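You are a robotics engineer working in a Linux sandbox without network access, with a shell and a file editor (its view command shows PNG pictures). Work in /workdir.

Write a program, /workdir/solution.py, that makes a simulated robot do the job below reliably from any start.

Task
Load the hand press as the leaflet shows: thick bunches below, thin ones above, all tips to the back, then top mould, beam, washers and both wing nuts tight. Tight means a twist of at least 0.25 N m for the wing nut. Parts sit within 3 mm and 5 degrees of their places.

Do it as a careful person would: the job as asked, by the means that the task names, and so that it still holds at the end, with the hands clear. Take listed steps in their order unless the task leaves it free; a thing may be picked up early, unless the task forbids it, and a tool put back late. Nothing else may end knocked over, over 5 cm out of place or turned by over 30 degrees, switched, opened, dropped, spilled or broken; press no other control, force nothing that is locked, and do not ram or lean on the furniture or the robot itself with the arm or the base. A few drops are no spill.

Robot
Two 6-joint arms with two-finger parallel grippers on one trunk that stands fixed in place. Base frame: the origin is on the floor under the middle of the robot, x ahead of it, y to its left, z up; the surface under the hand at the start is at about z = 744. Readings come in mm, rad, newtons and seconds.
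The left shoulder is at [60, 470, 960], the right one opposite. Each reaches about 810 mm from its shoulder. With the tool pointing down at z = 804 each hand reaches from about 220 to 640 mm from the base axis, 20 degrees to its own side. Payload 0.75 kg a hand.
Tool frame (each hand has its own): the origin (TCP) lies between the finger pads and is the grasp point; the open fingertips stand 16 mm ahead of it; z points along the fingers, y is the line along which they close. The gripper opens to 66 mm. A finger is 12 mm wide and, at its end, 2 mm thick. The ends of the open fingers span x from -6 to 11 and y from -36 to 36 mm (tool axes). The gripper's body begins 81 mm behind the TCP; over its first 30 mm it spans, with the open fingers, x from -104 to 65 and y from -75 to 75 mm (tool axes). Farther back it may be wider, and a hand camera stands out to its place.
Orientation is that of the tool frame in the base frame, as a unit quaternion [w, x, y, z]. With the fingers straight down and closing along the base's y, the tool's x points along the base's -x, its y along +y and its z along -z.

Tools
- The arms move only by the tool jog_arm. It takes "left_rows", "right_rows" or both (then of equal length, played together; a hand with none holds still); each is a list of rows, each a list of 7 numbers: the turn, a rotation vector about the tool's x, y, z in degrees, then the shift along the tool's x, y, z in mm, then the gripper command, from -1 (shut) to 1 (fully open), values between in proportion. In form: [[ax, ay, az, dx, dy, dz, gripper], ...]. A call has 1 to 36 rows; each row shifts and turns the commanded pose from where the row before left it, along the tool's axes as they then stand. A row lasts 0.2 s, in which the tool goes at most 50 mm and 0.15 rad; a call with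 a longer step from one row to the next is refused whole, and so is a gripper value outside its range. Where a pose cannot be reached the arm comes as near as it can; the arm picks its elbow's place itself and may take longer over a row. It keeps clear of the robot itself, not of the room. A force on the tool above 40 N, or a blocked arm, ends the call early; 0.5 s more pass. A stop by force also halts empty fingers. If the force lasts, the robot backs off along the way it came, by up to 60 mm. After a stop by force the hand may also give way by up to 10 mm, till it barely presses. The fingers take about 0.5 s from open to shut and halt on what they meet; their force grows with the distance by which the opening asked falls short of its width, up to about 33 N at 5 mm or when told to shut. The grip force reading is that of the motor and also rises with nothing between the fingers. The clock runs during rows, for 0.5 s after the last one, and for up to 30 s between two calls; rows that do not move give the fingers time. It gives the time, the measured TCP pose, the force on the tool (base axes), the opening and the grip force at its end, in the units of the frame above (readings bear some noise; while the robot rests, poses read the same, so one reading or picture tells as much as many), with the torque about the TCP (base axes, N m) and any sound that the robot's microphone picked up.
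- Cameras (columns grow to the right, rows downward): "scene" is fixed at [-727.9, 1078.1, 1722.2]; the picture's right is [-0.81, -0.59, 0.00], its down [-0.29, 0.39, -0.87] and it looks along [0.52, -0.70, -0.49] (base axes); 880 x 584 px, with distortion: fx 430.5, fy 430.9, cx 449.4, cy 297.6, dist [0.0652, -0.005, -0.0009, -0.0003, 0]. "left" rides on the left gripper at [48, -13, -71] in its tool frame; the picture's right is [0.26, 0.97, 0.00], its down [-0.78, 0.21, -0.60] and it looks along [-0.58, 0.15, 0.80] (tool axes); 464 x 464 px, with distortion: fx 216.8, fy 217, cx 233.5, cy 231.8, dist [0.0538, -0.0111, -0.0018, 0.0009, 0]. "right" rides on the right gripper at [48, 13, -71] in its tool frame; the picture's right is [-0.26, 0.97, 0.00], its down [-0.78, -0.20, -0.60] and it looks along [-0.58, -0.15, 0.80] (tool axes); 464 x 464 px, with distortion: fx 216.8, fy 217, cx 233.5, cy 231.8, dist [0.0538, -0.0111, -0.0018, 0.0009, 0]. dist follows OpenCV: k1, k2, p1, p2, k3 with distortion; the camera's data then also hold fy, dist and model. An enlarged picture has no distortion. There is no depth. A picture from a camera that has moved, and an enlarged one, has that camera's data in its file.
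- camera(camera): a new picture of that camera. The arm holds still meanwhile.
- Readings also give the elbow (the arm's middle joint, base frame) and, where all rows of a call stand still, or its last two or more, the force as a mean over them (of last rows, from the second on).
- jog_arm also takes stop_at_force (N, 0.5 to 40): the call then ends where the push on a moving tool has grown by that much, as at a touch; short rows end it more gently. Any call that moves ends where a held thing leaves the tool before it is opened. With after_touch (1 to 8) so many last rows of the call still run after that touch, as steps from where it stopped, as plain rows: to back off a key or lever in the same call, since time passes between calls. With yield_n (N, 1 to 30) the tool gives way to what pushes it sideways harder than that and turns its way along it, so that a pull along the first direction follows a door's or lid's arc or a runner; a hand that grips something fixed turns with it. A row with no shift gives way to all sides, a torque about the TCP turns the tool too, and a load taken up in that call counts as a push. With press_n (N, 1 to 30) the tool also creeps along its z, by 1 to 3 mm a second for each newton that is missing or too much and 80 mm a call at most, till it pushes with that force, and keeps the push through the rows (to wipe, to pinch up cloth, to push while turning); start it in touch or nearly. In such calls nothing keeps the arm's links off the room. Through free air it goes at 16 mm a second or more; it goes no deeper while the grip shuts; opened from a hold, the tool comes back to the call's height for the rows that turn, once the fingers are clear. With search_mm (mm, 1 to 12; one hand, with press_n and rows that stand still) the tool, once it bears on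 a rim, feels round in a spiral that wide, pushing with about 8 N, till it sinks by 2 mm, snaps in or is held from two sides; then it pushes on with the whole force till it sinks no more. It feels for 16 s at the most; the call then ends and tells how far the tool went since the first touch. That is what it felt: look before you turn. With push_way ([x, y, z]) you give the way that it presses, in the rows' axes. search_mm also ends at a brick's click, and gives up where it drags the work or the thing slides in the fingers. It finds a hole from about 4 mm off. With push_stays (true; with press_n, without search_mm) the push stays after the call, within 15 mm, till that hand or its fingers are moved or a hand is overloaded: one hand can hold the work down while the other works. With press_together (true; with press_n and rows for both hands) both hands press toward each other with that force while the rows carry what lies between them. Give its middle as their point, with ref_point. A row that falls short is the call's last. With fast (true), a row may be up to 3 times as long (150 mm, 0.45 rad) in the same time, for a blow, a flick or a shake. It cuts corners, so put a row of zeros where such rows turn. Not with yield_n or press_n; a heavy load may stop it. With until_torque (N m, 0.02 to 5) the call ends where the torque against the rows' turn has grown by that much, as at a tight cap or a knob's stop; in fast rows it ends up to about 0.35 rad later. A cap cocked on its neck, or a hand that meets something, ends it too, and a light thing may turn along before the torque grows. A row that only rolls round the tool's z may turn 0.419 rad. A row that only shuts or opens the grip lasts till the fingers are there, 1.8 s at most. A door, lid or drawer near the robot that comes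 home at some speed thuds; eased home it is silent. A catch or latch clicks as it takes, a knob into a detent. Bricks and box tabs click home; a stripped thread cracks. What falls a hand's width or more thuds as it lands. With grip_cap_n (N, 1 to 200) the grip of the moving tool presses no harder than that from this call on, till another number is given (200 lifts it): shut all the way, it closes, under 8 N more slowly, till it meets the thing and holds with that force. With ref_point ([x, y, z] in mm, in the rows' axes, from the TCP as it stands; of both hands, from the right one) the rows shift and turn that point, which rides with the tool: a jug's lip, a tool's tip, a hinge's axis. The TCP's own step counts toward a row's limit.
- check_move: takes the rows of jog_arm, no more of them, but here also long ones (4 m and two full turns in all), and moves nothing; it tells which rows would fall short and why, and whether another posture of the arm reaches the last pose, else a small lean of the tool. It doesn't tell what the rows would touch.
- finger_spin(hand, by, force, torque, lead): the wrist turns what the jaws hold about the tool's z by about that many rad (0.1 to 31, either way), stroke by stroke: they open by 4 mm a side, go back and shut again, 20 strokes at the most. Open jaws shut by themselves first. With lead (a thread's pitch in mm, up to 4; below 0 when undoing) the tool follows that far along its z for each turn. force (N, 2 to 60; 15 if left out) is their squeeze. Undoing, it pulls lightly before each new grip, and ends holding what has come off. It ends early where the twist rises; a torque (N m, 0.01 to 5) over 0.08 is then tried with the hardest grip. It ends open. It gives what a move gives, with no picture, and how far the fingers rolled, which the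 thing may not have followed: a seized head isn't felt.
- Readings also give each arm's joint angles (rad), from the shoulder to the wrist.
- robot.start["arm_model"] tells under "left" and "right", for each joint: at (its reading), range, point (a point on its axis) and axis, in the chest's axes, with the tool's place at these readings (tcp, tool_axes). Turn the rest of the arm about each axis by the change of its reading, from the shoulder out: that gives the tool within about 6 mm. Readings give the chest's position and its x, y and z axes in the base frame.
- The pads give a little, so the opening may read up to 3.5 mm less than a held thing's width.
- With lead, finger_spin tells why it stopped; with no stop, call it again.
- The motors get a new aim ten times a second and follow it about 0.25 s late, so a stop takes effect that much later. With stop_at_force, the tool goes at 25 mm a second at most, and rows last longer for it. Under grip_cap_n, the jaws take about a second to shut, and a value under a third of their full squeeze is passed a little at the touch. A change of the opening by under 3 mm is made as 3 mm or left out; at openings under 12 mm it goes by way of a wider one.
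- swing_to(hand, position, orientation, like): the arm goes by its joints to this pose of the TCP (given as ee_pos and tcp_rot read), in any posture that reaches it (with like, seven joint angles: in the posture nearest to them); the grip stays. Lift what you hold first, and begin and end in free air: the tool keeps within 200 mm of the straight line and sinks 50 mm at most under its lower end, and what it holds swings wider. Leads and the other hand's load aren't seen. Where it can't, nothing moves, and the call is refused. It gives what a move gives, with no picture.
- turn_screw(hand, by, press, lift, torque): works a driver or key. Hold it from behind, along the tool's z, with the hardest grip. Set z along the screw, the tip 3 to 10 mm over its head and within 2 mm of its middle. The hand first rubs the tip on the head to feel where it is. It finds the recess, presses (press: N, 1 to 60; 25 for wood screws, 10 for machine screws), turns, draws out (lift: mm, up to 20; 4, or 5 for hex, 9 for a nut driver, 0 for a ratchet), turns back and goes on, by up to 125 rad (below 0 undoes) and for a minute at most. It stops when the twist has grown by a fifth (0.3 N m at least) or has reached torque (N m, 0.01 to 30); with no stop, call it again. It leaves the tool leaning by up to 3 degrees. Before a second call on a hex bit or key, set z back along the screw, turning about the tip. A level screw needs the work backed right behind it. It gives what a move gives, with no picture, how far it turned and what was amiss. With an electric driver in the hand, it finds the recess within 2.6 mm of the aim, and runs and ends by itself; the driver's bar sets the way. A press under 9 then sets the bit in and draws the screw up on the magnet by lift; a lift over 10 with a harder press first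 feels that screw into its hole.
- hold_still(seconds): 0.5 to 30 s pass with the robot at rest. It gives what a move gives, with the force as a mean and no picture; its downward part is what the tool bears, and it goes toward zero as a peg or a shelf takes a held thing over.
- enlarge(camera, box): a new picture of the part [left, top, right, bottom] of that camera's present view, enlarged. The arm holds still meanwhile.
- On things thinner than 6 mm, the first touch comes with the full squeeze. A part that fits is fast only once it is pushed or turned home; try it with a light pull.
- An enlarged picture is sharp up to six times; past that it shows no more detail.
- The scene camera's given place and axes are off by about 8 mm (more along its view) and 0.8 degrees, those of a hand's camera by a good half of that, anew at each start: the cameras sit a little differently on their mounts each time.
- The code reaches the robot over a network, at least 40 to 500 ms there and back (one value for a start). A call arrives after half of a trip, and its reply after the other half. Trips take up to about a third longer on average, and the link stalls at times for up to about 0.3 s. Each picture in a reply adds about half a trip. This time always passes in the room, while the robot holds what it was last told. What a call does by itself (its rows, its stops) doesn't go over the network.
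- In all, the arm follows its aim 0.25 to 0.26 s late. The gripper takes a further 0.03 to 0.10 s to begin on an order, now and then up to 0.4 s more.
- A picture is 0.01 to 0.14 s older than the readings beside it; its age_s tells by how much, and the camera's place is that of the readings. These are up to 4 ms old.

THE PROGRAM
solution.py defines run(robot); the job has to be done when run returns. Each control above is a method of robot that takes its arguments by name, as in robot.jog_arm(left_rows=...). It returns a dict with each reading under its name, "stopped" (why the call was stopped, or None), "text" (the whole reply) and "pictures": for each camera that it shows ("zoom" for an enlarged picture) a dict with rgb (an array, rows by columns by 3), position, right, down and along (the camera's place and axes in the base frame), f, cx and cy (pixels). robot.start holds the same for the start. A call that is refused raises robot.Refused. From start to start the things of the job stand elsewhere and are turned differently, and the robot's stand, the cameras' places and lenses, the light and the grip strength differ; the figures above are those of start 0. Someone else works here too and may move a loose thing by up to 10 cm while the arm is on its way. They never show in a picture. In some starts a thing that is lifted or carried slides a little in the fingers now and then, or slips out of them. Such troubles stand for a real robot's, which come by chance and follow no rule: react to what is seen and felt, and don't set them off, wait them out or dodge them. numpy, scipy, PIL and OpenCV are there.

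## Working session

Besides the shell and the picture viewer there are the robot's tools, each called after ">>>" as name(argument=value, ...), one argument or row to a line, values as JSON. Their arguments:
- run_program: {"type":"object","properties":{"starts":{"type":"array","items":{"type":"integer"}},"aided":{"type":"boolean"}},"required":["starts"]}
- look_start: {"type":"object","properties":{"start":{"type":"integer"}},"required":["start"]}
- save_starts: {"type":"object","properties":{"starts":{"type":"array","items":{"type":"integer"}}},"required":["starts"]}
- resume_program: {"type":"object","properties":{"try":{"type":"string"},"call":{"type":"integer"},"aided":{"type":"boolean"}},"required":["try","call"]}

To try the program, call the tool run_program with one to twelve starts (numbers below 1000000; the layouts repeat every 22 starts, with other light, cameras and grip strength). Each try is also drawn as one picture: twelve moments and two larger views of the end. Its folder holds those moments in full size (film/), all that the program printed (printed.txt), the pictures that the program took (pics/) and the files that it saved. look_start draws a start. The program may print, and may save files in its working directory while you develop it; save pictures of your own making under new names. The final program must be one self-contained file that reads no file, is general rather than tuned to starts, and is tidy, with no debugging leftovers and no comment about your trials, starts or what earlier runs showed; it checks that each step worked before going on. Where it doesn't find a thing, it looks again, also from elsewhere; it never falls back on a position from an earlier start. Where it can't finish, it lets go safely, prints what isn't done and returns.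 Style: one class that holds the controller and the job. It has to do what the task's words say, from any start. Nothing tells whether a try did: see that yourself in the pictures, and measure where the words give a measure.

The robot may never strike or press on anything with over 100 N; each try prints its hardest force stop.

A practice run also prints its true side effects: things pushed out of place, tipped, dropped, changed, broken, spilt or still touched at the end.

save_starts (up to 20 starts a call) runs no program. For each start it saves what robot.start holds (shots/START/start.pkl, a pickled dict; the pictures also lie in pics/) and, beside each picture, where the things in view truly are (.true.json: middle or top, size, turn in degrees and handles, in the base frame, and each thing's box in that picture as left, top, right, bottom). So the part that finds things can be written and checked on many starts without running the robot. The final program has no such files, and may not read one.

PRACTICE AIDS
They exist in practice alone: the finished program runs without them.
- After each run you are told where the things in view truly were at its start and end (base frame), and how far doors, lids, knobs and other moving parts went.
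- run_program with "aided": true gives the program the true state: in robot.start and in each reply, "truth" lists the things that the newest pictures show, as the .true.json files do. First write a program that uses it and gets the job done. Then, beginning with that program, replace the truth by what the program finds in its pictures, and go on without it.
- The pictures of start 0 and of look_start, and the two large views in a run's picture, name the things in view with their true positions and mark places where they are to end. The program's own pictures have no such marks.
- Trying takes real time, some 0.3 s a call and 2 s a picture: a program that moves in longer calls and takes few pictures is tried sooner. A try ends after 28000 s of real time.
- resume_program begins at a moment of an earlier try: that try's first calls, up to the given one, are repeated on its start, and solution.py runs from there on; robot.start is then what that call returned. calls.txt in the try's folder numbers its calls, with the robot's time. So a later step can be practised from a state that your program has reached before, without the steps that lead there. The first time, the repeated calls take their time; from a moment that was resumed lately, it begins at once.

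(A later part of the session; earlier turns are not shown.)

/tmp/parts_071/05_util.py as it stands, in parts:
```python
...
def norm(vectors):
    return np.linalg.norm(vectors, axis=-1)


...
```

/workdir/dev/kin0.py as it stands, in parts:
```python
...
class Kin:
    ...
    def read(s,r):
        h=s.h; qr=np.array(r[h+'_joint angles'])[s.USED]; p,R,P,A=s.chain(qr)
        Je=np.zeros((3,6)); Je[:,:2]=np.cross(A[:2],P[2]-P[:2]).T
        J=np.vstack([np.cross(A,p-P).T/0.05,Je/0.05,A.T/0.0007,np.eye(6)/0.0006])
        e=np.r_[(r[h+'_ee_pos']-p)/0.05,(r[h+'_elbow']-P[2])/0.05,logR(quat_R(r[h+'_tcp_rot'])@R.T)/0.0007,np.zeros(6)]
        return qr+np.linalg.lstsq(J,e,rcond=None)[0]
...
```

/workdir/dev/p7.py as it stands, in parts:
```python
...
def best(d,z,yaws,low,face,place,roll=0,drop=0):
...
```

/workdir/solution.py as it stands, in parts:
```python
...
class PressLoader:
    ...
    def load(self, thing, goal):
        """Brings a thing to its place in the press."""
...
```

>>> run_program(
  starts=[140,141,142,143,144,145,146,147,148,149,150,151],
)

```text
start 140: the program ran to its end; ended at 3562 s after 1586 calls; force stops 10, the hardest at 40 N; side effects: none; picture: runs/071_start140/film.png
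truly, at the start (base frame, mm): middle mould middle [452.0, -10.0, 744.0], turned -98.0 degrees; top mould middle [739.0, 398.0, 747.0], turned 83.0 degrees; press beam middle [530.0, 347.0, 740.0], turned -102.0 degrees; thick bunch middle [666.0, -241.0, 744.0], turned 25.0 degrees; thick bunch middle [596.0, -321.0, 749.0], turned -5.0 degrees; thick bunch middle [394.0, -526.0, 741.0], turned -10.0 degrees; thick bunch middle [488.0, -258.0, 749.0], turned 96.0 degrees; thick bunch middle [586.0, -429.0, 749.0], turned -5.0 degrees; thick bunch middle [583.0, -465.0, 749.0], turned 175.0 degrees; thin bunch middle [309.0, -346.0, 739.0], turned -95.0 degrees; thin bunch middle [416.0, -305.0, 747.0], turned -5.0 degrees; thin bunch middle [413.0, -341.0, 747.0], turned -5.0 degrees; thin bunch middle [327.0, -119.0, 739.0], turned -100.0 degrees; thin bunch middle [407.0, -413.0, 747.0], turned -5.0 degrees; thin bunch middle [404.0, -449.0, 747.0], turned -5.0 degrees; press washer middle [429.0, 277.0, 748.0], turned -95.0 degrees
truly, at the end (base frame, mm): middle mould middle [630.0, -42.0, 779.0], turned -95.0 degrees; top mould middle [630.0, -42.0, 809.0], turned -95.0 degrees; press beam middle [630.0, -43.0, 836.0], turned -95.0 degrees; press washer middle [642.0, 88.0, 848.0], turned -121.0 degrees; press washer middle [620.0, -172.0, 848.0], turned -118.0 degrees; wing nut middle [642.0, 88.0, 861.0], turned -177.0 degrees; wing nut middle [619.0, -173.0, 861.0], turned -163.0 degrees; thin bunch board middle [412.0, -360.0, 737.0], turned -95.0 degrees; wing nut board middle [432.0, 317.0, 740.0], turned -95.0 degrees; thick bunch board middle [591.0, -374.0, 738.0], turned -95.0 degrees
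The press is loaded and both wing nuts are tight.

start 141: the program ran to its end; ended at 2392 s after 968 calls; force stops 0; side effects: none; picture: runs/071_start141/film.png
truly, at the start (base frame, mm): middle mould middle [291.0, 47.0, 755.0], turned -86.0 degrees; top mould middle [555.0, 501.0, 759.0], turned -76.0 degrees; press beam middle [351.0, 441.0, 752.0], turned -89.0 degrees; thick bunch middle [693.0, -247.0, 752.0], turned 95.0 degrees; thick bunch middle [472.0, -128.0, 752.0], turned 19.0 degrees; thick bunch middle [557.0, -461.0, 752.0], turned 17.0 degrees; thick bunch middle [492.0, -295.0, 760.0], turned 4.0 degrees; thick bunch middle [494.0, -330.0, 760.0], turned 4.0 degrees; thick bunch middle [497.0, -366.0, 760.0], turned -176.0 degrees; thin bunch middle [337.0, -147.0, 750.0], turned 4.0 degrees; thin bunch middle [329.0, -233.0, 758.0], turned 3.0 degrees; thin bunch middle [331.0, -269.0, 758.0], turned 3.0 degrees; thin bunch middle [333.0, -305.0, 758.0], turned -177.0 degrees; thin bunch middle [335.0, -341.0, 758.0], turned 3.0 degrees; thin bunch middle [313.0, -498.0, 750.0], turned 176.0 degrees; press washer middle [283.0, 336.0, 759.0], turned -84.0 degrees
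truly, at the end (base frame, mm): middle mould middle [479.0, 59.0, 791.0], turned -86.0 degrees; top mould middle [479.0, 59.0, 821.0], turned -86.0 degrees; press beam middle [480.0, 58.0, 848.0], turned 93.0 degrees; press washer middle [472.0, 190.0, 859.0], turned 54.0 degrees; wing nut middle [472.0, 189.0, 872.0], turned -40.0 degrees; wing nut middle [488.0, -72.0, 872.0], turned 94.0 degrees; wing nut board middle [279.0, 375.0, 752.0], turned -84.0 degrees; thin bunch board middle [332.0, -285.0, 748.0], turned -87.0 degrees; thick bunch board middle [491.0, -275.0, 749.0], turned -86.0 degrees
The press is loaded and both wing nuts are tight.

start 142: the program ran to its end; ended at 2428 s after 960 calls; force stops 1, the hardest at 40 N; side effects: none; picture: runs/071_start142/film.png
truly, at the start (base frame, mm): middle mould middle [309.0, 99.0, 751.0], turned -100.0 degrees; top mould middle [648.0, 447.0, 755.0], turned 2.0 degrees; press beam middle [386.0, 456.0, 748.0], turned -90.0 degrees; thick bunch middle [520.0, -139.0, 756.0], turned 1.0 degrees; thick bunch middle [360.0, -433.0, 748.0], turned -127.0 degrees; thick bunch middle [522.0, -211.0, 756.0], turned -179.0 degrees; thick bunch middle [508.0, -428.0, 748.0], turned -126.0 degrees; thick bunch middle [523.0, -283.0, 756.0], turned 1.0 degrees; thick bunch middle [524.0, -319.0, 756.0], turned -179.0 degrees; thin bunch middle [330.0, -153.0, 754.0], turned 179.0 degrees; thin bunch middle [329.0, -189.0, 754.0], turned -1.0 degrees; thin bunch middle [328.0, -225.0, 754.0], turned -1.0 degrees; thin bunch middle [327.0, -261.0, 754.0], turned 179.0 degrees; thin bunch middle [327.0, -297.0, 754.0], turned -1.0 degrees; thin bunch middle [264.0, -439.0, 746.0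], turned -69.0 degrees; press washer middle [273.0, 429.0, 755.0], turned -98.0 degrees
truly, at the end (base frame, mm): middle mould middle [500.0, 83.0, 787.0], turned -93.0 degrees; top mould middle [500.0, 82.0, 817.0], turned -93.0 degrees; press beam middle [501.0, 83.0, 844.0], turned -93.0 degrees; press washer middle [495.0, -48.0, 855.0], turned 94.0 degrees; press washer middle [508.0, 213.0, 855.0], turned 119.0 degrees; wing nut middle [494.0, -48.0, 868.0], turned 50.0 degrees; wing nut middle [508.0, 213.0, 868.0], turned -120.0 degrees; wing nut board middle [279.0, 469.0, 747.0], turned -98.0 degrees; thin bunch board middle [327.0, -243.0, 744.0], turned -91.0 degrees; thick bunch board middle [522.0, -229.0, 745.0], turned -89.0 degrees
The press is loaded and both wing nuts are tight.

start 143: the program ran to its end; ended at 3364 s after 1197 calls; force stops 2, the hardest at 52 N; side effects: none; picture: runs/071_start143/film.png
truly, at the start (base frame, mm): middle mould middle [343.0, 44.0, 746.0], turned -80.0 degrees; top mould middle [515.0, 431.0, 749.0], turned -90.0 degrees; press beam middle [368.0, 432.0, 742.0], turned -84.0 degrees; thick bunch middle [634.0, -111.0, 748.0], turned -129.0 degrees; thick bunch middle [668.0, -194.0, 751.0], turned 2.0 degrees; thick bunch middle [670.0, -230.0, 751.0], turned -178.0 degrees; thick bunch middle [557.0, -444.0, 743.0], turned -130.0 degrees; thick bunch middle [673.0, -302.0, 751.0], turned 2.0 degrees; thick bunch middle [748.0, -386.0, 748.0], turned 117.0 degrees; thin bunch middle [412.0, -144.0, 741.0], turned -177.0 degrees; thin bunch middle [387.0, -227.0, 749.0], turned 6.0 degrees; thin bunch middle [391.0, -263.0, 749.0], turned 6.0 degrees; thin bunch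 middle [394.0, -298.0, 749.0], turned -174.0 degrees; thin bunch middle [398.0, -334.0, 749.0], turned 6.0 degrees; thin bunch middle [285.0, -271.0, 741.0], turned 88.0 degrees; press washer middle [290.0, 377.0, 750.0], turned -89.0 degrees
truly, at the end (base frame, mm): middle mould middle [545.0, 73.0, 781.0], turned -84.0 degrees; top mould middle [544.0, 74.0, 811.0], turned -84.0 degrees; press beam middle [545.0, 73.0, 838.0], turned 96.0 degrees; press washer middle [531.0, 203.0, 850.0], turned 49.0 degrees; press washer middle [559.0, -57.0, 850.0], turned -34.0 degrees; wing nut middle [531.0, 203.0, 863.0], turned 146.0 degrees; wing nut middle [559.0, -57.0, 863.0], turned -25.0 degrees; wing nut board middle [289.0, 417.0, 742.0], turned -89.0 degrees; thin bunch board middle [392.0, -279.0, 739.0], turned -84.0 degrees
The press is loaded and both wing nuts are tight.

start 144: the program ran to its end; ended at 3751 s after 1632 calls; force stops 12, the hardest at 40 N; side effects: none; picture: runs/071_start144/film.png
truly, at the start (base frame, mm): middle mould middle [452.0, 102.0, 750.0], turned -103.0 degrees; top mould middle [713.0, 441.0, 754.0], turned -108.0 degrees; press beam middle [569.0, 465.0, 747.0], turned -103.0 degrees; thick bunch middle [411.0, -113.0, 748.0], turned 170.0 degrees; thick bunch middle [598.0, -138.0, 748.0], turned -3.0 degrees; thick bunch middle [573.0, -324.0, 756.0], turned -8.0 degrees; thick bunch middle [500.0, -442.0, 748.0], turned 69.0 degrees; thick bunch middle [413.0, -437.0, 748.0], turned -112.0 degrees; thick bunch middle [565.0, -359.0, 756.0], turned 172.0 degrees; thin bunch middle [413.0, -154.0, 753.0], turned 172.0 degrees; thin bunch middle [408.0, -190.0, 753.0], turned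 -8.0 degrees; thin bunch middle [403.0, -226.0, 753.0], turned -8.0 degrees; thin bunch middle [397.0, -261.0, 753.0], turned 172.0 degrees; thin bunch middle [392.0, -297.0, 753.0], turned -8.0 degrees; thin bunch middle [387.0, -332.0, 753.0], turned -8.0 degrees; press washer middle [454.0, 391.0, 755.0], turned -98.0 degrees
truly, at the end (base frame, mm): middle mould middle [636.0, 60.0, 786.0], turned -98.0 degrees; top mould middle [636.0, 61.0, 816.0], turned -98.0 degrees; press beam middle [637.0, 61.0, 843.0], turned 82.0 degrees; press washer middle [618.0, -70.0, 855.0], turned 86.0 degrees; press washer middle [656.0, 189.0, 854.0], turned -77.0 degrees; wing nut middle [657.0, 190.0, 868.0], turned 143.0 degrees; wing nut middle [618.0, -70.0, 868.0], turned 128.0 degrees; wing nut board middle [461.0, 427.0, 747.0], turned -98.0 degrees; thin bunch board middle [399.0, -245.0, 744.0], turned -99.0 degrees; thick bunch board middle [578.0, -269.0, 745.0], turned -98.0 degrees
The press is loaded and both wing nuts are tight.

start 145: the program ran to its end; ended at 2944 s after 1165 calls; force stops 3, the hardest at 40 N; side effects: none; picture: runs/071_start145/film.png
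truly, at the start (base frame, mm): middle mould middle [340.0, 139.0, 754.0], turned -80.0 degrees; top mould middle [656.0, 517.0, 758.0], turned 179.0 degrees; press beam middle [396.0, 503.0, 751.0], turned -79.0 degrees; thick bunch middle [625.0, -141.0, 759.0], turned -5.0 degrees; thick bunch middle [622.0, -177.0, 759.0], turned -5.0 degrees; thick bunch middle [619.0, -213.0, 759.0], turned 175.0 degrees; thick bunch middle [620.0, -377.0, 756.0], turned 92.0 degrees; thick bunch middle [613.0, -284.0, 759.0], turned -5.0 degrees; thick bunch middle [463.0, -388.0, 751.0], turned -162.0 degrees; thin bunch middle [381.0, -101.0, 757.0], turned 179.0 degrees; thin bunch middle [380.0, -137.0, 757.0], turned -1.0 degrees; thin bunch middle [380.0, -173.0, 757.0], turned -1.0 degrees; thin bunch middle [379.0, -209.0, 757.0], turned 179.0 degrees; thin bunch middle [378.0, -245.0, 757.0], turned -1.0 degrees; thin bunch middle [306.0, -342.0, 749.0], turned 157.0 degrees; press washer middle [302.0, 463.0, 758.0], turned -88.0 degrees
truly, at the end (base frame, mm): middle mould middle [543.0, 142.0, 790.0], turned -85.0 degrees; top mould middle [542.0, 143.0, 820.0], turned -85.0 degrees; press beam middle [543.0, 141.0, 847.0], turned 95.0 degrees; press washer middle [555.0, 12.0, 858.0], turned 88.0 degrees; press washer middle [532.0, 272.0, 858.0], turned 48.0 degrees; wing nut middle [531.0, 272.0, 871.0], turned -32.0 degrees; wing nut middle [556.0, 11.0, 871.0], turned -112.0 degrees; wing nut board middle [300.0, 504.0, 750.0], turned -88.0 degrees; thin bunch board middle [378.0, -192.0, 747.0], turned -92.0 degrees
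The press is loaded and both wing nuts are tight.

start 146: the program ran to its end; ended at 2808 s after 1125 calls; force stops 0; side effects: none; picture: runs/071_start146/film.png
truly, at the start (base frame, mm): middle mould middle [336.0, 225.0, 758.0], turned -99.0 degrees; top mould middle [597.0, 547.0, 762.0], turned 73.0 degrees; press beam middle [449.0, 566.0, 755.0], turned -93.0 degrees; thick bunch middle [547.0, -7.0, 764.0], turned 27.0 degrees; thick bunch middle [418.0, -336.0, 755.0], turned 88.0 degrees; thick bunch middle [505.0, -129.0, 763.0], turned 174.0 degrees; thick bunch middle [474.0, -310.0, 757.0], turned 73.0 degrees; thick bunch middle [320.0, 11.0, 755.0], turned 178.0 degrees; thick bunch middle [635.0, -313.0, 755.0], turned -87.0 degrees; thin bunch middle [301.0, -54.0, 761.0], turned 180.0 degrees; thin bunch middle [301.0, -90.0, 761.0], turned 0.0 degrees; thin bunch middle [301.0, -126.0, 761.0], turned 0.0 degrees; thin bunch middle [301.0, -162.0, 761.0], turned 180.0 degrees; thin bunch middle [301.0, -198.0, 761.0], turned 0.0 degrees; thin bunch middle [290.0, -250.0, 761.0], turned -158.0 degrees; press washer middle [355.0, 508.0, 762.0], turned -96.0 degrees
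truly, at the end (base frame, mm): middle mould middle [549.0, 185.0, 794.0], turned -96.0 degrees; top mould middle [549.0, 186.0, 824.0], turned -96.0 degrees; press beam middle [550.0, 185.0, 851.0], turned 83.0 degrees; press washer middle [564.0, 314.0, 862.0], turned 88.0 degrees; wing nut middle [564.0, 315.0, 875.0], turned -177.0 degrees; wing nut middle [535.0, 54.0, 875.0], turned 0.0 degrees; wing nut board middle [359.0, 548.0, 754.0], turned -96.0 degrees
The press is loaded and both wing nuts are tight.

start 147: the program ran to its end; ended at 3065 s after 1295 calls; force stops 5, the hardest at 40 N; side effects: none; picture: runs/071_start147/film.png
truly, at the start (base frame, mm): middle mould middle [366.0, 146.0, 757.0], turned -89.0 degrees; top mould middle [505.0, 508.0, 761.0], turned -83.0 degrees; press beam middle [388.0, 496.0, 754.0], turned 96.0 degrees; thick bunch middle [652.0, -111.0, 762.0], turned 4.0 degrees; thick bunch middle [654.0, -147.0, 762.0], turned 4.0 degrees; thick bunch middle [570.0, -25.0, 754.0], turned 169.0 degrees; thick bunch middle [659.0, -219.0, 762.0], turned 4.0 degrees; thick bunch middle [725.0, -309.0, 762.0], turned 99.0 degrees; thick bunch middle [548.0, -387.0, 754.0], turned 32.0 degrees; thin bunch middle [404.0, -85.0, 760.0], turned -176.0 degrees; thin bunch middle [406.0, -121.0, 760.0], turned 4.0 degrees; thin bunch middle [408.0, -156.0, 760.0], turned 4.0 degrees; thin bunch middle [303.0, -157.0, 752.0], turned 99.0 degrees; thin bunch middle [413.0, -228.0, 760.0], turned 4.0 degrees; thin bunch middle [420.0, -360.0, 752.0], turned -76.0 degrees; press washer middle [320.0, 439.0, 761.0], turned -81.0 degrees
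truly, at the end (base frame, mm): middle mould middle [556.0, 161.0, 793.0], turned -85.0 degrees; top mould middle [558.0, 161.0, 823.0], turned -85.0 degrees; press beam middle [557.0, 161.0, 850.0], turned -85.0 degrees; press washer middle [568.0, 32.0, 861.0], turned 166.0 degrees; press washer middle [547.0, 292.0, 861.0], turned 69.0 degrees; wing nut middle [568.0, 31.0, 874.0], turned 84.0 degrees; wing nut middle [546.0, 292.0, 874.0], turned 150.0 degrees; wing nut board middle [314.0, 478.0, 754.0], turned -81.0 degrees; thin bunch board middle [410.0, -174.0, 750.0], turned -86.0 degrees
The press is loaded and both wing nuts are tight.

start 148: the program ran to its end; ended at 2781 s after 1096 calls; force stops 3, the hardest at 53 N; side effects: none; picture: runs/071_start148/film.png
truly, at the start (base frame, mm): middle mould middle [362.0, -25.0, 745.0], turned -87.0 degrees; top mould middle [550.0, 333.0, 749.0], turned 94.0 degrees; press beam middle [406.0, 369.0, 742.0], turned -95.0 degrees; thick bunch middle [513.0, -234.0, 750.0], turned 6.0 degrees; thick bunch middle [698.0, -248.0, 742.0], turned -91.0 degrees; thick bunch middle [521.0, -305.0, 750.0], turned -174.0 degrees; thick bunch middle [627.0, -488.0, 742.0], turned 20.0 degrees; thick bunch middle [528.0, -377.0, 750.0], turned 6.0 degrees; thick bunch middle [532.0, -413.0, 750.0], turned -174.0 degrees; thin bunch middle [353.0, -253.0, 748.0], turned -179.0 degrees; thin bunch middle [248.0, -240.0, 740.0], turned -88.0 degrees; thin bunch middle [353.0, -325.0, 748.0], turned 1.0 degrees; thin bunch middle [354.0, -361.0, 748.0], turned -179.0 degrees; thin bunch middle [393.0, -551.0, 740.0], turned 27.0 degrees; thin bunch middle [354.0, -433.0, 748.0],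 turned 1.0 degrees; press washer middle [288.0, 286.0, 750.0], turned -87.0 degrees
truly, at the end (base frame, mm): middle mould middle [534.0, -1.0, 781.0], turned -87.0 degrees; top mould middle [534.0, -2.0, 811.0], turned -87.0 degrees; press beam middle [533.0, -1.0, 838.0], turned -87.0 degrees; press washer middle [542.0, -132.0, 849.0], turned -41.0 degrees; press washer middle [527.0, 129.0, 849.0], turned 27.0 degrees; wing nut middle [527.0, 130.0, 863.0], turned 17.0 degrees; wing nut middle [541.0, -132.0, 863.0], turned 152.0 degrees; thin bunch board middle [354.0, -343.0, 739.0], turned -89.0 degrees; wing nut board middle [285.0, 326.0, 742.0], turned -87.0 degrees; thick bunch board middle [523.0, -323.0, 739.0], turned -84.0 degrees
The press is loaded and both wing nuts are tight.

start 149: the program ran to its end; ended at 2631 s after 1070 calls; force stops 1, the hardest at 40 N; side effects: none; picture: runs/071_start149/film.png
truly, at the start (base frame, mm): middle mould middle [366.0, 75.0, 758.0], turned -88.0 degrees; top mould middle [695.0, 492.0, 762.0], turned 81.0 degrees; press beam middle [534.0, 452.0, 755.0], turned -97.0 degrees; thick bunch middle [518.0, -169.0, 763.0], turned 0.0 degrees; thick bunch middle [518.0, -205.0, 763.0], turned 0.0 degrees; thick bunch middle [638.0, -101.0, 755.0], turned -101.0 degrees; thick bunch middle [312.0, -443.0, 755.0], turned -147.0 degrees; thick bunch middle [584.0, -482.0, 755.0], turned 49.0 degrees; thick bunch middle [518.0, -349.0, 763.0], turned 180.0 degrees; thin bunch middle [354.0, -165.0, 761.0], turned 177.0 degrees; thin bunch middle [352.0, -201.0, 761.0], turned -3.0 degrees; thin bunch middle [349.0, -237.0, 761.0], turned -3.0 degrees; thin bunch middle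 [233.0, -355.0, 753.0], turned -90.0 degrees; thin bunch middle [345.0, -309.0, 761.0], turned -3.0 degrees; thin bunch middle [343.0, -345.0, 761.0], turned -3.0 degrees; press washer middle [321.0, 357.0, 762.0], turned -94.0 degrees
truly, at the end (base frame, mm): middle mould middle [554.0, 53.0, 794.0], turned -93.0 degrees; top mould middle [554.0, 53.0, 824.0], turned -93.0 degrees; press beam middle [555.0, 52.0, 851.0], turned 87.0 degrees; press washer middle [547.0, -78.0, 862.0], turned 158.0 degrees; press washer middle [563.0, 183.0, 862.0], turned 110.0 degrees; wing nut middle [563.0, 184.0, 875.0], turned -177.0 degrees; wing nut middle [547.0, -78.0, 876.0], turned -57.0 degrees; wing nut board middle [323.0, 397.0, 755.0], turned -94.0 degrees; thin bunch board middle [349.0, -255.0, 752.0], turned -93.0 degrees; thick bunch board middle [518.0, -260.0, 752.0], turned -90.0 degrees
The press is loaded and both wing nuts are tight.

start 150: the program ran to its end; ended at 3643 s after 1456 calls; force stops 12, the hardest at 40 N; side effects: none; picture: runs/071_start150/film.png
truly, at the start (base frame, mm): middle mould middle [430.0, 39.0, 754.0], turned -92.0 degrees; top mould middle [651.0, 472.0, 758.0], turned 94.0 degrees; press beam middle [517.0, 408.0, 751.0], turned -89.0 degrees; thick bunch middle [604.0, -210.0, 759.0], turned -2.0 degrees; thick bunch middle [671.0, -170.0, 751.0], turned -2.0 degrees; thick bunch middle [602.0, -282.0, 759.0], turned 178.0 degrees; thick bunch middle [743.0, -455.0, 751.0], turned -44.0 degrees; thick bunch middle [600.0, -354.0, 759.0], turned -2.0 degrees; thick bunch middle [599.0, -390.0, 759.0], turned 178.0 degrees; thin bunch middle [424.0, -205.0, 757.0], turned 178.0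 degrees; thin bunch middle [423.0, -241.0, 757.0], turned -2.0 degrees; thin bunch middle [439.0, -162.0, 749.0], turned 172.0 degrees; thin bunch middle [421.0, -313.0, 757.0], turned 178.0 degrees; thin bunch middle [447.0, -488.0, 749.0], turned -53.0 degrees; thin bunch middle [330.0, -451.0, 749.0], turned -99.0 degrees; press washer middle [415.0, 382.0, 759.0], turned -91.0 degrees
truly, at the end (base frame, mm): middle mould middle [619.0, 34.0, 790.0], turned -92.0 degrees; top mould middle [619.0, 34.0, 820.0], turned -92.0 degrees; press beam middle [620.0, 35.0, 847.0], turned -91.0 degrees; press washer middle [624.0, 165.0, 858.0], turned 88.0 degrees; wing nut middle [624.0, 165.0, 872.0], turned -6.0 degrees; wing nut middle [617.0, -97.0, 872.0], turned 53.0 degrees; wing nut board middle [415.0, 422.0, 751.0], turned -91.0 degrees; thin bunch board middle [421.0, -297.0, 748.0], turned -91.0 degrees; thick bunch board middle [601.0, -300.0, 748.0], turned -92.0 degrees
The press is loaded and both wing nuts are tight.

start 151: the program ran to its end; ended at 2940 s after 1146 calls; force stops 3, the hardest at 40 N; side effects: none; picture: runs/071_start151/film.png
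truly, at the start (base frame, mm): middle mould middle [323.0, 72.0, 747.0], turned -83.0 degrees; top mould middle [585.0, 465.0, 751.0], turned -154.0 degrees; press beam middle [354.0, 447.0, 744.0], turned -96.0 degrees; thick bunch middle [500.0, -150.0, 753.0], turned 0.0 degrees; thick bunch middle [501.0, -186.0, 753.0], turned 0.0 degrees; thick bunch middle [388.0, -391.0, 745.0], turned 9.0 degrees; thick bunch middle [337.0, -483.0, 745.0], turned 24.0 degrees; thick bunch middle [493.0, -328.0, 753.0], turned -89.0 degrees; thick bunch middle [662.0, -360.0, 745.0], turned -29.0 degrees; thin bunch middle [322.0, -168.0, 750.0], turned -179.0 degrees; thin bunch middle [323.0, -204.0, 750.0], turned 1.0 degrees; thin bunch middle [223.0, -348.0, 742.0], turned 89.0 degrees; thin bunch middle [325.0, -276.0, 750.0], turned -179.0 degrees; thin bunch middle [326.0, -312.0, 750.0], turned 1.0 degrees; thin bunch middle [327.0, -348.0, 750.0], turned 1.0 degrees; press washer middle [268.0, 353.0, 752.0], turned -88.0 degrees
truly, at the end (base frame, mm): middle mould middle [506.0, 82.0, 783.0], turned -89.0 degrees; top mould middle [505.0, 82.0, 813.0], turned -89.0 degrees; press beam middle [505.0, 82.0, 840.0], turned -88.0 degrees; press washer middle [502.0, 213.0, 852.0], turned 120.0 degrees; wing nut middle [503.0, 213.0, 865.0], turned 11.0 degrees; wing nut middle [509.0, -49.0, 865.0], turned 74.0 degrees; wing nut board middle [266.0, 393.0, 744.0], turned -88.0 degrees; thin bunch board middle [325.0, -256.0, 741.0], turned -88.0 degrees; thick bunch board middle [501.0, -240.0, 742.0], turned -90.0 degrees
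The press is loaded and both wing nuts are tight.
```

```bash
cd /workdir/dev; cmp ../solution.py ../runs/071_start151/solution.py && echo same; cat > q4.py <<'EOF'
import cv2,glob,json,os,numpy as np
P={140:(630,-42,779,-95),141:(479,59,791,-86),142:(500,83,787,-93),143:(545,73,781,-84),144:(636,60,786,-98),145:(543,142,790,-85),146:(549,185,794,-96),147:(556,161,793,-85),148:(534,-1,781,-87),149:(554,53,794,-93),150:(619,34,790,-92),151:(506,82,783,-89)}
T=[]
for s,(x,y,z,a) in P.items():
    a=np.radians(a); ex=np.array([np.cos(a),np.sin(a),0]); ey=np.array([-ex[1],ex[0],0])
    u,v=np.meshgrid(np.arange(-120,120,.8),np.arange(85,-85,-.8)); best=[(-9,None)]*2
    for f in sorted(glob.glob(f'/workdir/runs/071_start{s}/pics/*.json')):
        if 'scene' in f or 'true' in f: continue
        c=json.load(open(f)); R=np.array([c['right'],c['down'],c['along']]); im=None
        for k,h in enumerate((-10,15)):
            L=(np.array([x,y,z+h])+u[...,None]*ex+v[...,None]*ey-c['position'])@R.T
            if L[...,2].min()<20: continue
            px=np.float32(L[...,:2]/L[...,2:]*c['f']+(c['cx'],c['cy']))
            if np.all((px>0)&(px<464),-1).mean()<.5: continue
            im=cv2.imread(f[:-4]+'png') if im is None else im
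            t=cv2.remap(im,px,None,1); b,g,r=np.log(cv2.blur(t,(5,5))+8.).transpose(2,0,1)
            m=((r-g>.18)&(r-g<.42)&(g-b>.15)&(g<4.7)&(g>3.9)) if k==0 else ((2*g-r-b>.18)&(g>4.5)&(r-g>.18))
            sc=m[25:-25].mean()
            if sc>best[k][0]: cv2.putText(t,f"{s}:{os.path.basename(f)[:4]}",(3,14),0,.5,(255,255,0),1); best[k]=(sc,t)
    T+=[b[1] for b in best]
cv2.imwrite('/tmp/a.png',np.vstack([np.hstack(T[k:k+6]) for k in range(0,24,6)]))
EOF
timeout 550 python3 q4.py; cut -d' ' -f4- ../runs/071_start140/calls.txt | sort | uniq -c
```

```text
same
     64 camera
    207 enlarge
   1315 jog_arm
```

View /tmp/a.png

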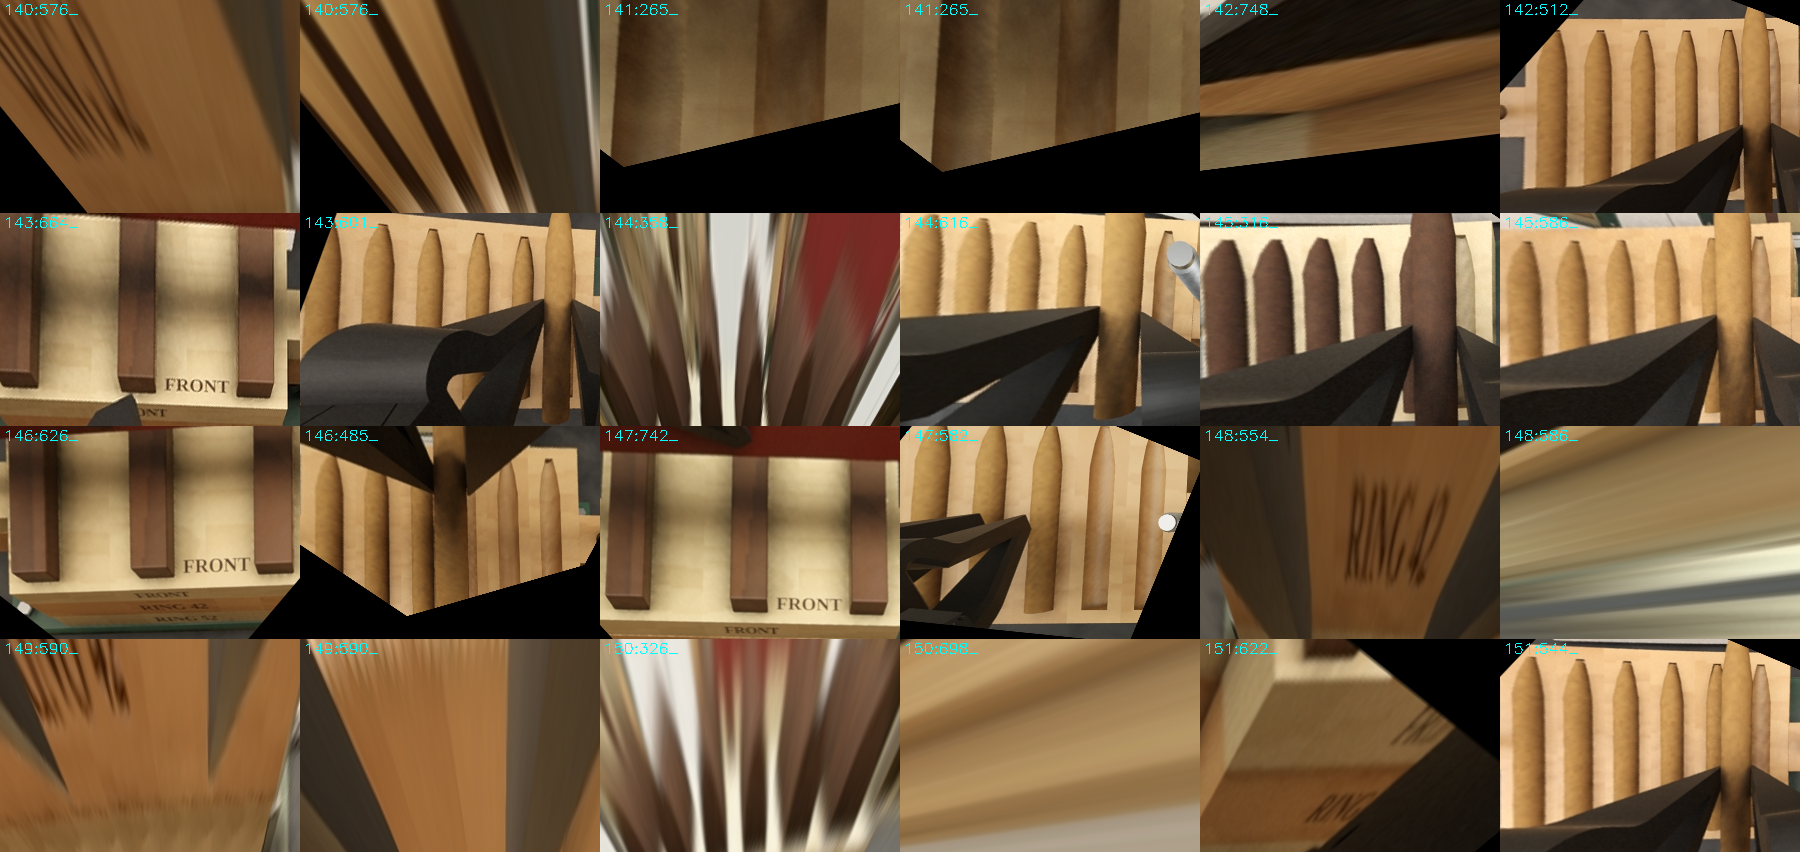

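View /workdir/runs/071_start151/film.png

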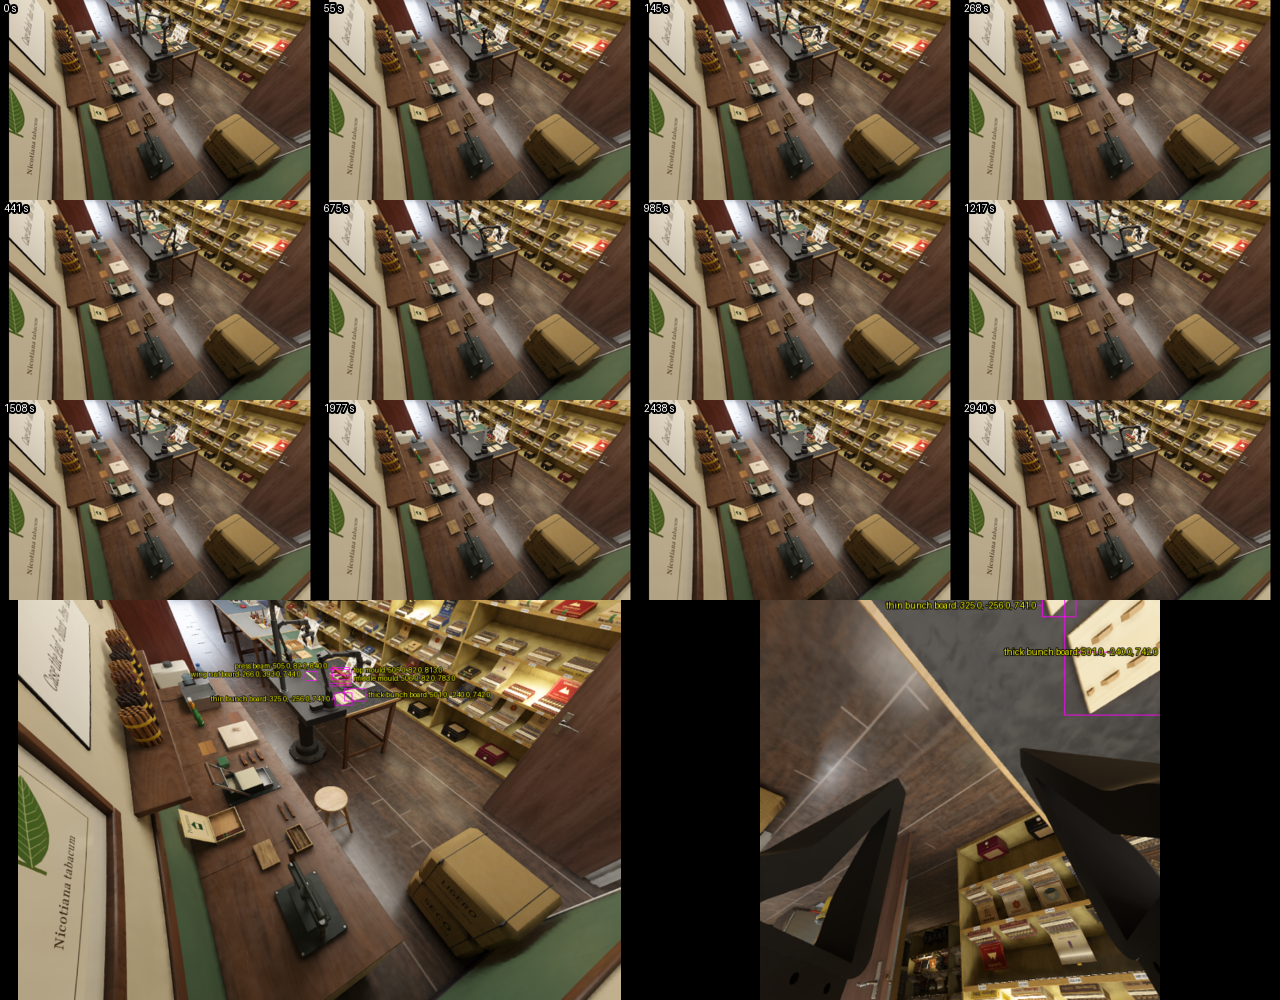

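```bash
cd /workdir/dev; python3 - <<'EOF'
import cv2,glob,json,os,numpy as np
exec(open('q4.py').read().split('\n')[1])
T=[]
for s,(x,y,z,a) in P.items():
    a=np.radians(a); ex=np.array([np.cos(a),np.sin(a),0]); ey=np.array([-ex[1],ex[0],0])
    u,v=np.meshgrid(np.arange(-120,120,.8),np.arange(85,-85,-.8)); C=[]
    F=sorted((int(os.path.basename(f).split('_')[0]),f) for f in glob.glob(f'/workdir/runs/071_start{s}/pics/*.json') if 'scene' not in f and 'true' not in f)
    for (n,f),(m,g) in zip(F,F[1:]):
        if m!=n+1: continue
        for h in (f,g):
            c=json.load(open(h)); d=np.array([x,y,z])+87.5*ex-c['position']
            if 'zoom' in h and np.linalg.norm(np.cross(d,c['along']))<22 and 150<464*np.linalg.norm(d)/c['f']<300: C.append((n,f,g)); break
    k=int(np.argmax(np.diff([c[0] for c in C]+[C[-1][0]+101])>100)); C2=[c for c in C[k+1:] if c[0]<C[k+1][0]+110] or C
    for (n,*fs),h in ((C[k],-10),(C2[-1],15)):
        I=[]
        for f in fs:
            c=json.load(open(f)); L=(np.array([x,y,z+h])+u[...,None]*ex+v[...,None]*ey-c['position'])@np.array([c['right'],c['down'],c['along']]).T
            I.append(cv2.remap(cv2.imread(f[:-4]+'png'),np.float32(L[...,:2]/L[...,2:]*c['f']+(c['cx'],c['cy'])),None,1))
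        t=max(I,key=lambda t:(t[...,2]>80).mean()); cv2.putText(t,f"{s}:{n}",(3,14),0,.5,(255,255,0),1); T.append(t)
cv2.imwrite('/tmp/a.png',np.vstack([np.hstack(T[k:k+6]) for k in range(0,24,6)]))
EOF
for s in $(seq 116 127); do ./lg 067_start$s 'TROUBLE.*(left the tool|slipped)' | wc -l; done | tr '\n' ' '
```

```text
1 1 2 2 0 1 0 0 3 2 1 2 Traceback (most recent call last):
  File "<stdin>", line 13, in <module>
IndexError: list index out of range
```

View /tmp/a.png

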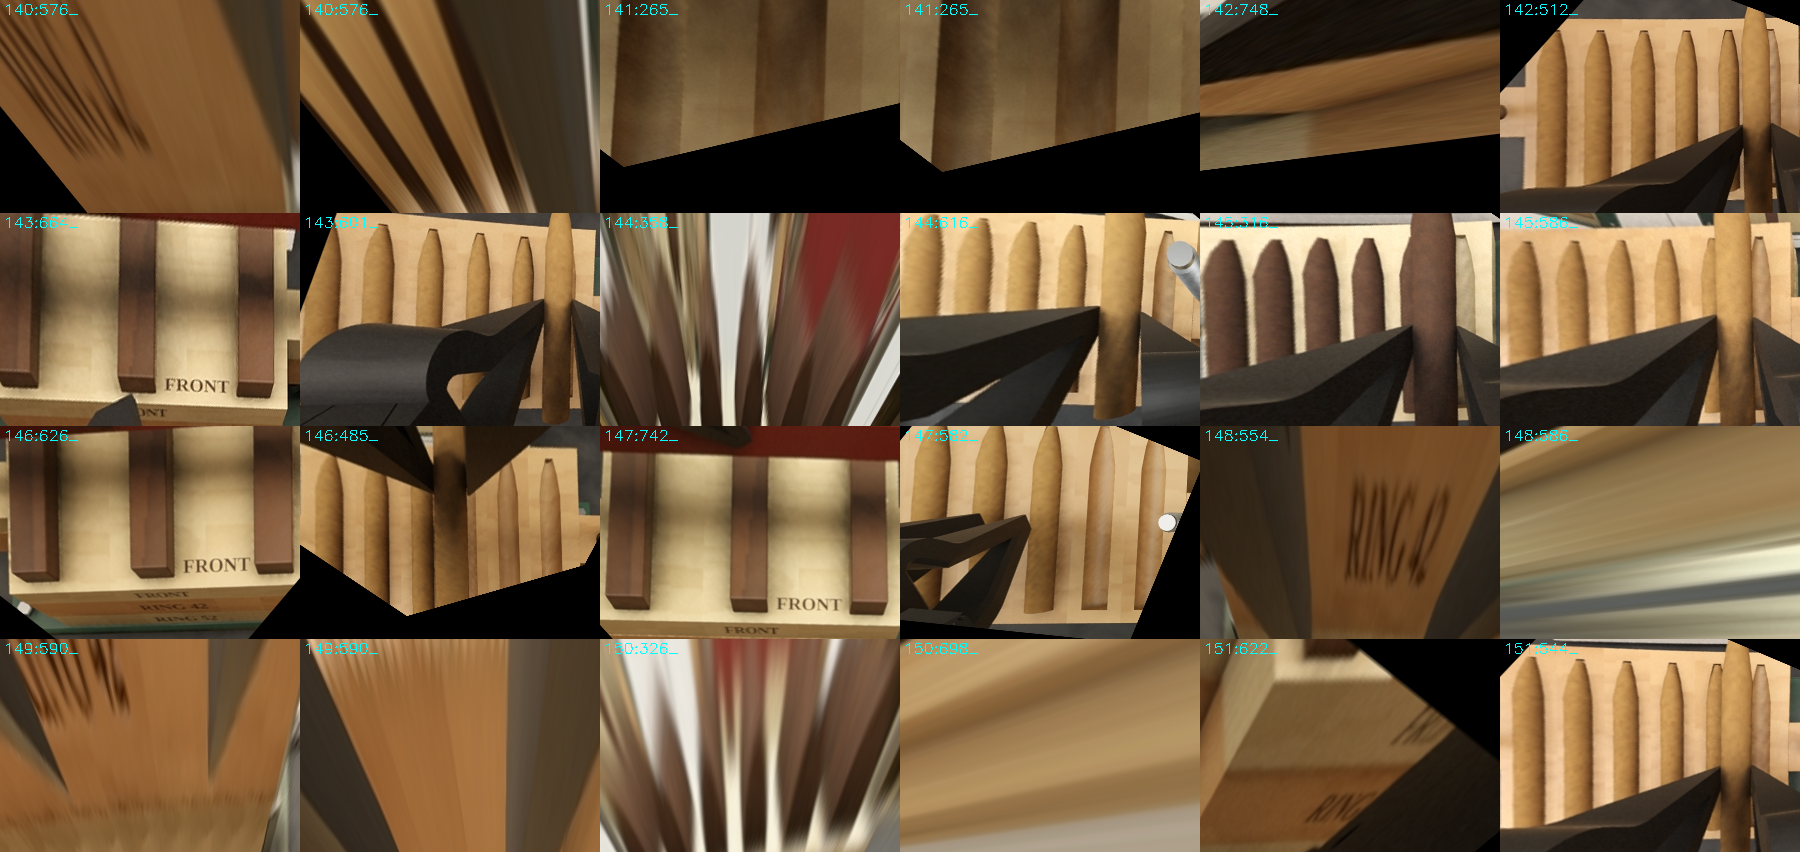

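```bash
cd /workdir; ls -d runs/071*; cmp solution.py runs/071*/solution.py && echo same_as_run; cmp solution.py /tmp/final_071.py && echo same_as_copy; python3 -m py_compile solution.py && echo compiles; wc solution.py; grep -nE "open\(|truth|pickle|np\.load|imread|imwrite" solution.py | head; grep -nE "^class |^def " solution.py; for d in runs/071*/*/; do echo "$d: $(tail -n 2 $d/printed.txt 2>/dev/null | tr '\n' '|')"; done
```

```text
runs/071_start140
runs/071_start141
runs/071_start142
runs/071_start143
runs/071_start144
runs/071_start145
runs/071_start146
runs/071_start147
runs/071_start148
runs/071_start149
runs/071_start150
runs/071_start151
same_as_copy
compiles
  2307  15285 123931 solution.py
94:def rot_x(a):
99:def rot_y(a):
104:def rot_z(a):
109:def rot(vector):
114:def rotvec(matrix):
118:def frame(position=(0, 0, 0), rotation=np.eye(3)):
125:def inverse(pose):
129:def apply(pose, points):
133:def moved(pose, shift=(0, 0, 0), turn=(0, 0, 0)):
138:def gap(start, goal):
143:def blend(start, goal, share):
148:def norm(vectors):
152:def unit(vectors):
157:def skew(vectors):
162:def lever(arm):
167:def leeway(spread, pose=np.eye(4)):
172:def wrap(angle, period=2 * np.pi):
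176:def heading(vector):
180:def level(pose, height):
185:def slanted(tools, angle):
192:def leading(flags):
197:def smooth(path):
202:def totals(index, values, count=None):
209:def grid(low, high, step, height):
215:def sample(image, pixels, mode=cv2.INTER_LINEAR):
219:def tone(colours):
223:def alike(tones, shape):
229:def pointing(bearing, lean, roll):
241:def polygon(corners, height, wall, spacing=10.0):
251:def rectangle(x, half_x, half_y, height, wall):
256:def circle(x, radius, height, wall, count=12):
263:def flanks(x, heights, radii):
270:def eared_board(ear, height):
275:def holes(height):
279:def grooves(half, height):
285:def wings():
294:def solid(corners, planes=None):
302:def placed(solids, pose):
307:def distance(body, points):
312:def block(low, high):
316:def box(x, half_x, half_y, top):
320:def lathe(x, profile, count=12):
326:def skin(solids, spacing):
339:def ridges(solids, spacing):
362:def pinches(yaws, low, face, width, wide, place=(0, 0), cost=0.0, sink=0.0, most=63, step=7,
383:def turns(axis, degrees):
387:def shape(edges, solids, spacing=9.0, holds=(), holes=(), **traits):
411:def bunch(radius, colour, tint, hue):
512:class Trouble(Exception):
520:class Thing:
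532:class PressLoader:
2306:def run(robot):
runs/071_start140/film/: 
runs/071_start140/pics/: 
runs/071_start141/film/: 
runs/071_start141/pics/: 
runs/071_start142/film/: 
runs/071_start142/pics/: 
runs/071_start143/film/: 
runs/071_start143/pics/: 
runs/071_start144/film/: 
runs/071_start144/pics/: 
runs/071_start145/film/: 
runs/071_start145/pics/: 
runs/071_start146/film/: 
runs/071_start146/pics/: 
runs/071_start147/film/: 
runs/071_start147/pics/: 
runs/071_start148/film/: 
runs/071_start148/pics/: 
runs/071_start149/film/: 
runs/071_start149/pics/: 
runs/071_start150/film/: 
runs/071_start150/pics/: 
runs/071_start151/film/: 
runs/071_start151/pics/: cmp: invalid --ignore-initial value ‘runs/071_start141/solution.py’
cmp: Try 'cmp --help' for more information.
```

```bash
cd /workdir; for d in runs/071_start*; do cmp -s solution.py $d/solution.py && s=same || s=DIFFERENT; echo "$d $s pics=$(ls $d/pics/*.png 2>/dev/null | wc -l) film=$(ls $d/film | wc -l): $(tail -n 3 $d/printed.txt | tr '\n' '|')"; done; ls runs/071_start140; ls runs/071_start140/film; ls runs/071_start140/pics | head -8; head -c 700 $(ls runs/071_start140/pics/*.json | sed -n 5p); echo; head -n 8 runs/071_start140/calls.txt | cut -c1-220
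```

```text
runs/071_start140 same pics=274 film=12: The press is loaded and both wing nuts are tight.|
runs/071_start141 same pics=200 film=12: The press is loaded and both wing nuts are tight.|
runs/071_start142 same pics=209 film=12: The press is loaded and both wing nuts are tight.|
runs/071_start143 same pics=231 film=12: The press is loaded and both wing nuts are tight.|
runs/071_start144 same pics=292 film=12: The press is loaded and both wing nuts are tight.|
runs/071_start145 same pics=233 film=12: The press is loaded and both wing nuts are tight.|
runs/071_start146 same pics=231 film=12: The press is loaded and both wing nuts are tight.|
runs/071_start147 same pics=256 film=12: The press is loaded and both wing nuts are tight.|
runs/071_start148 same pics=229 film=12: The press is loaded and both wing nuts are tight.|
runs/071_start149 same pics=223 film=12: The press is loaded and both wing nuts are tight.|
runs/071_start150 same pics=265 film=12: The press is loaded and both wing nuts are tight.|
runs/071_start151 same pics=242 film=12: The press is loaded and both wing nuts are tight.|
calls.txt
film
film.png
pics
printed.txt
solution.py
00_0s.png
01_87s.png
02_166s.png
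03_336s.png
04_528s.png
05_823s.png
06_1134s.png
07_1407s.png
08_1743s.png
09_2394s.png
10_2958s.png
11_3562s.png
000_left.json
000_left.png
000_right.json
000_right.png
000_scene.json
000_scene.png
004_left.json
004_left.png
{"position": [429.0, -198.5, 1079.9], "right": [0.0259, -0.9466, -0.3211], "down": [-0.9996, -0.0279, 0.0016], "along": [-0.0105, 0.3211, -0.947], "f": 216.8, "cx": 233.5, "cy": 231.8, "fy": 217.0, "dist": [0.0538, -0.0111, -0.0018, 0.0009, 0], "model": "radial", "age_s": 0.038}
1 7.9 s jog_arm
2 9.0 s jog_arm
3 9.1 s camera
4 9.2 s camera
5 12.9 s jog_arm
6 13.0 s camera
7 13.2 s camera
8 17.4 s jog_arm
```

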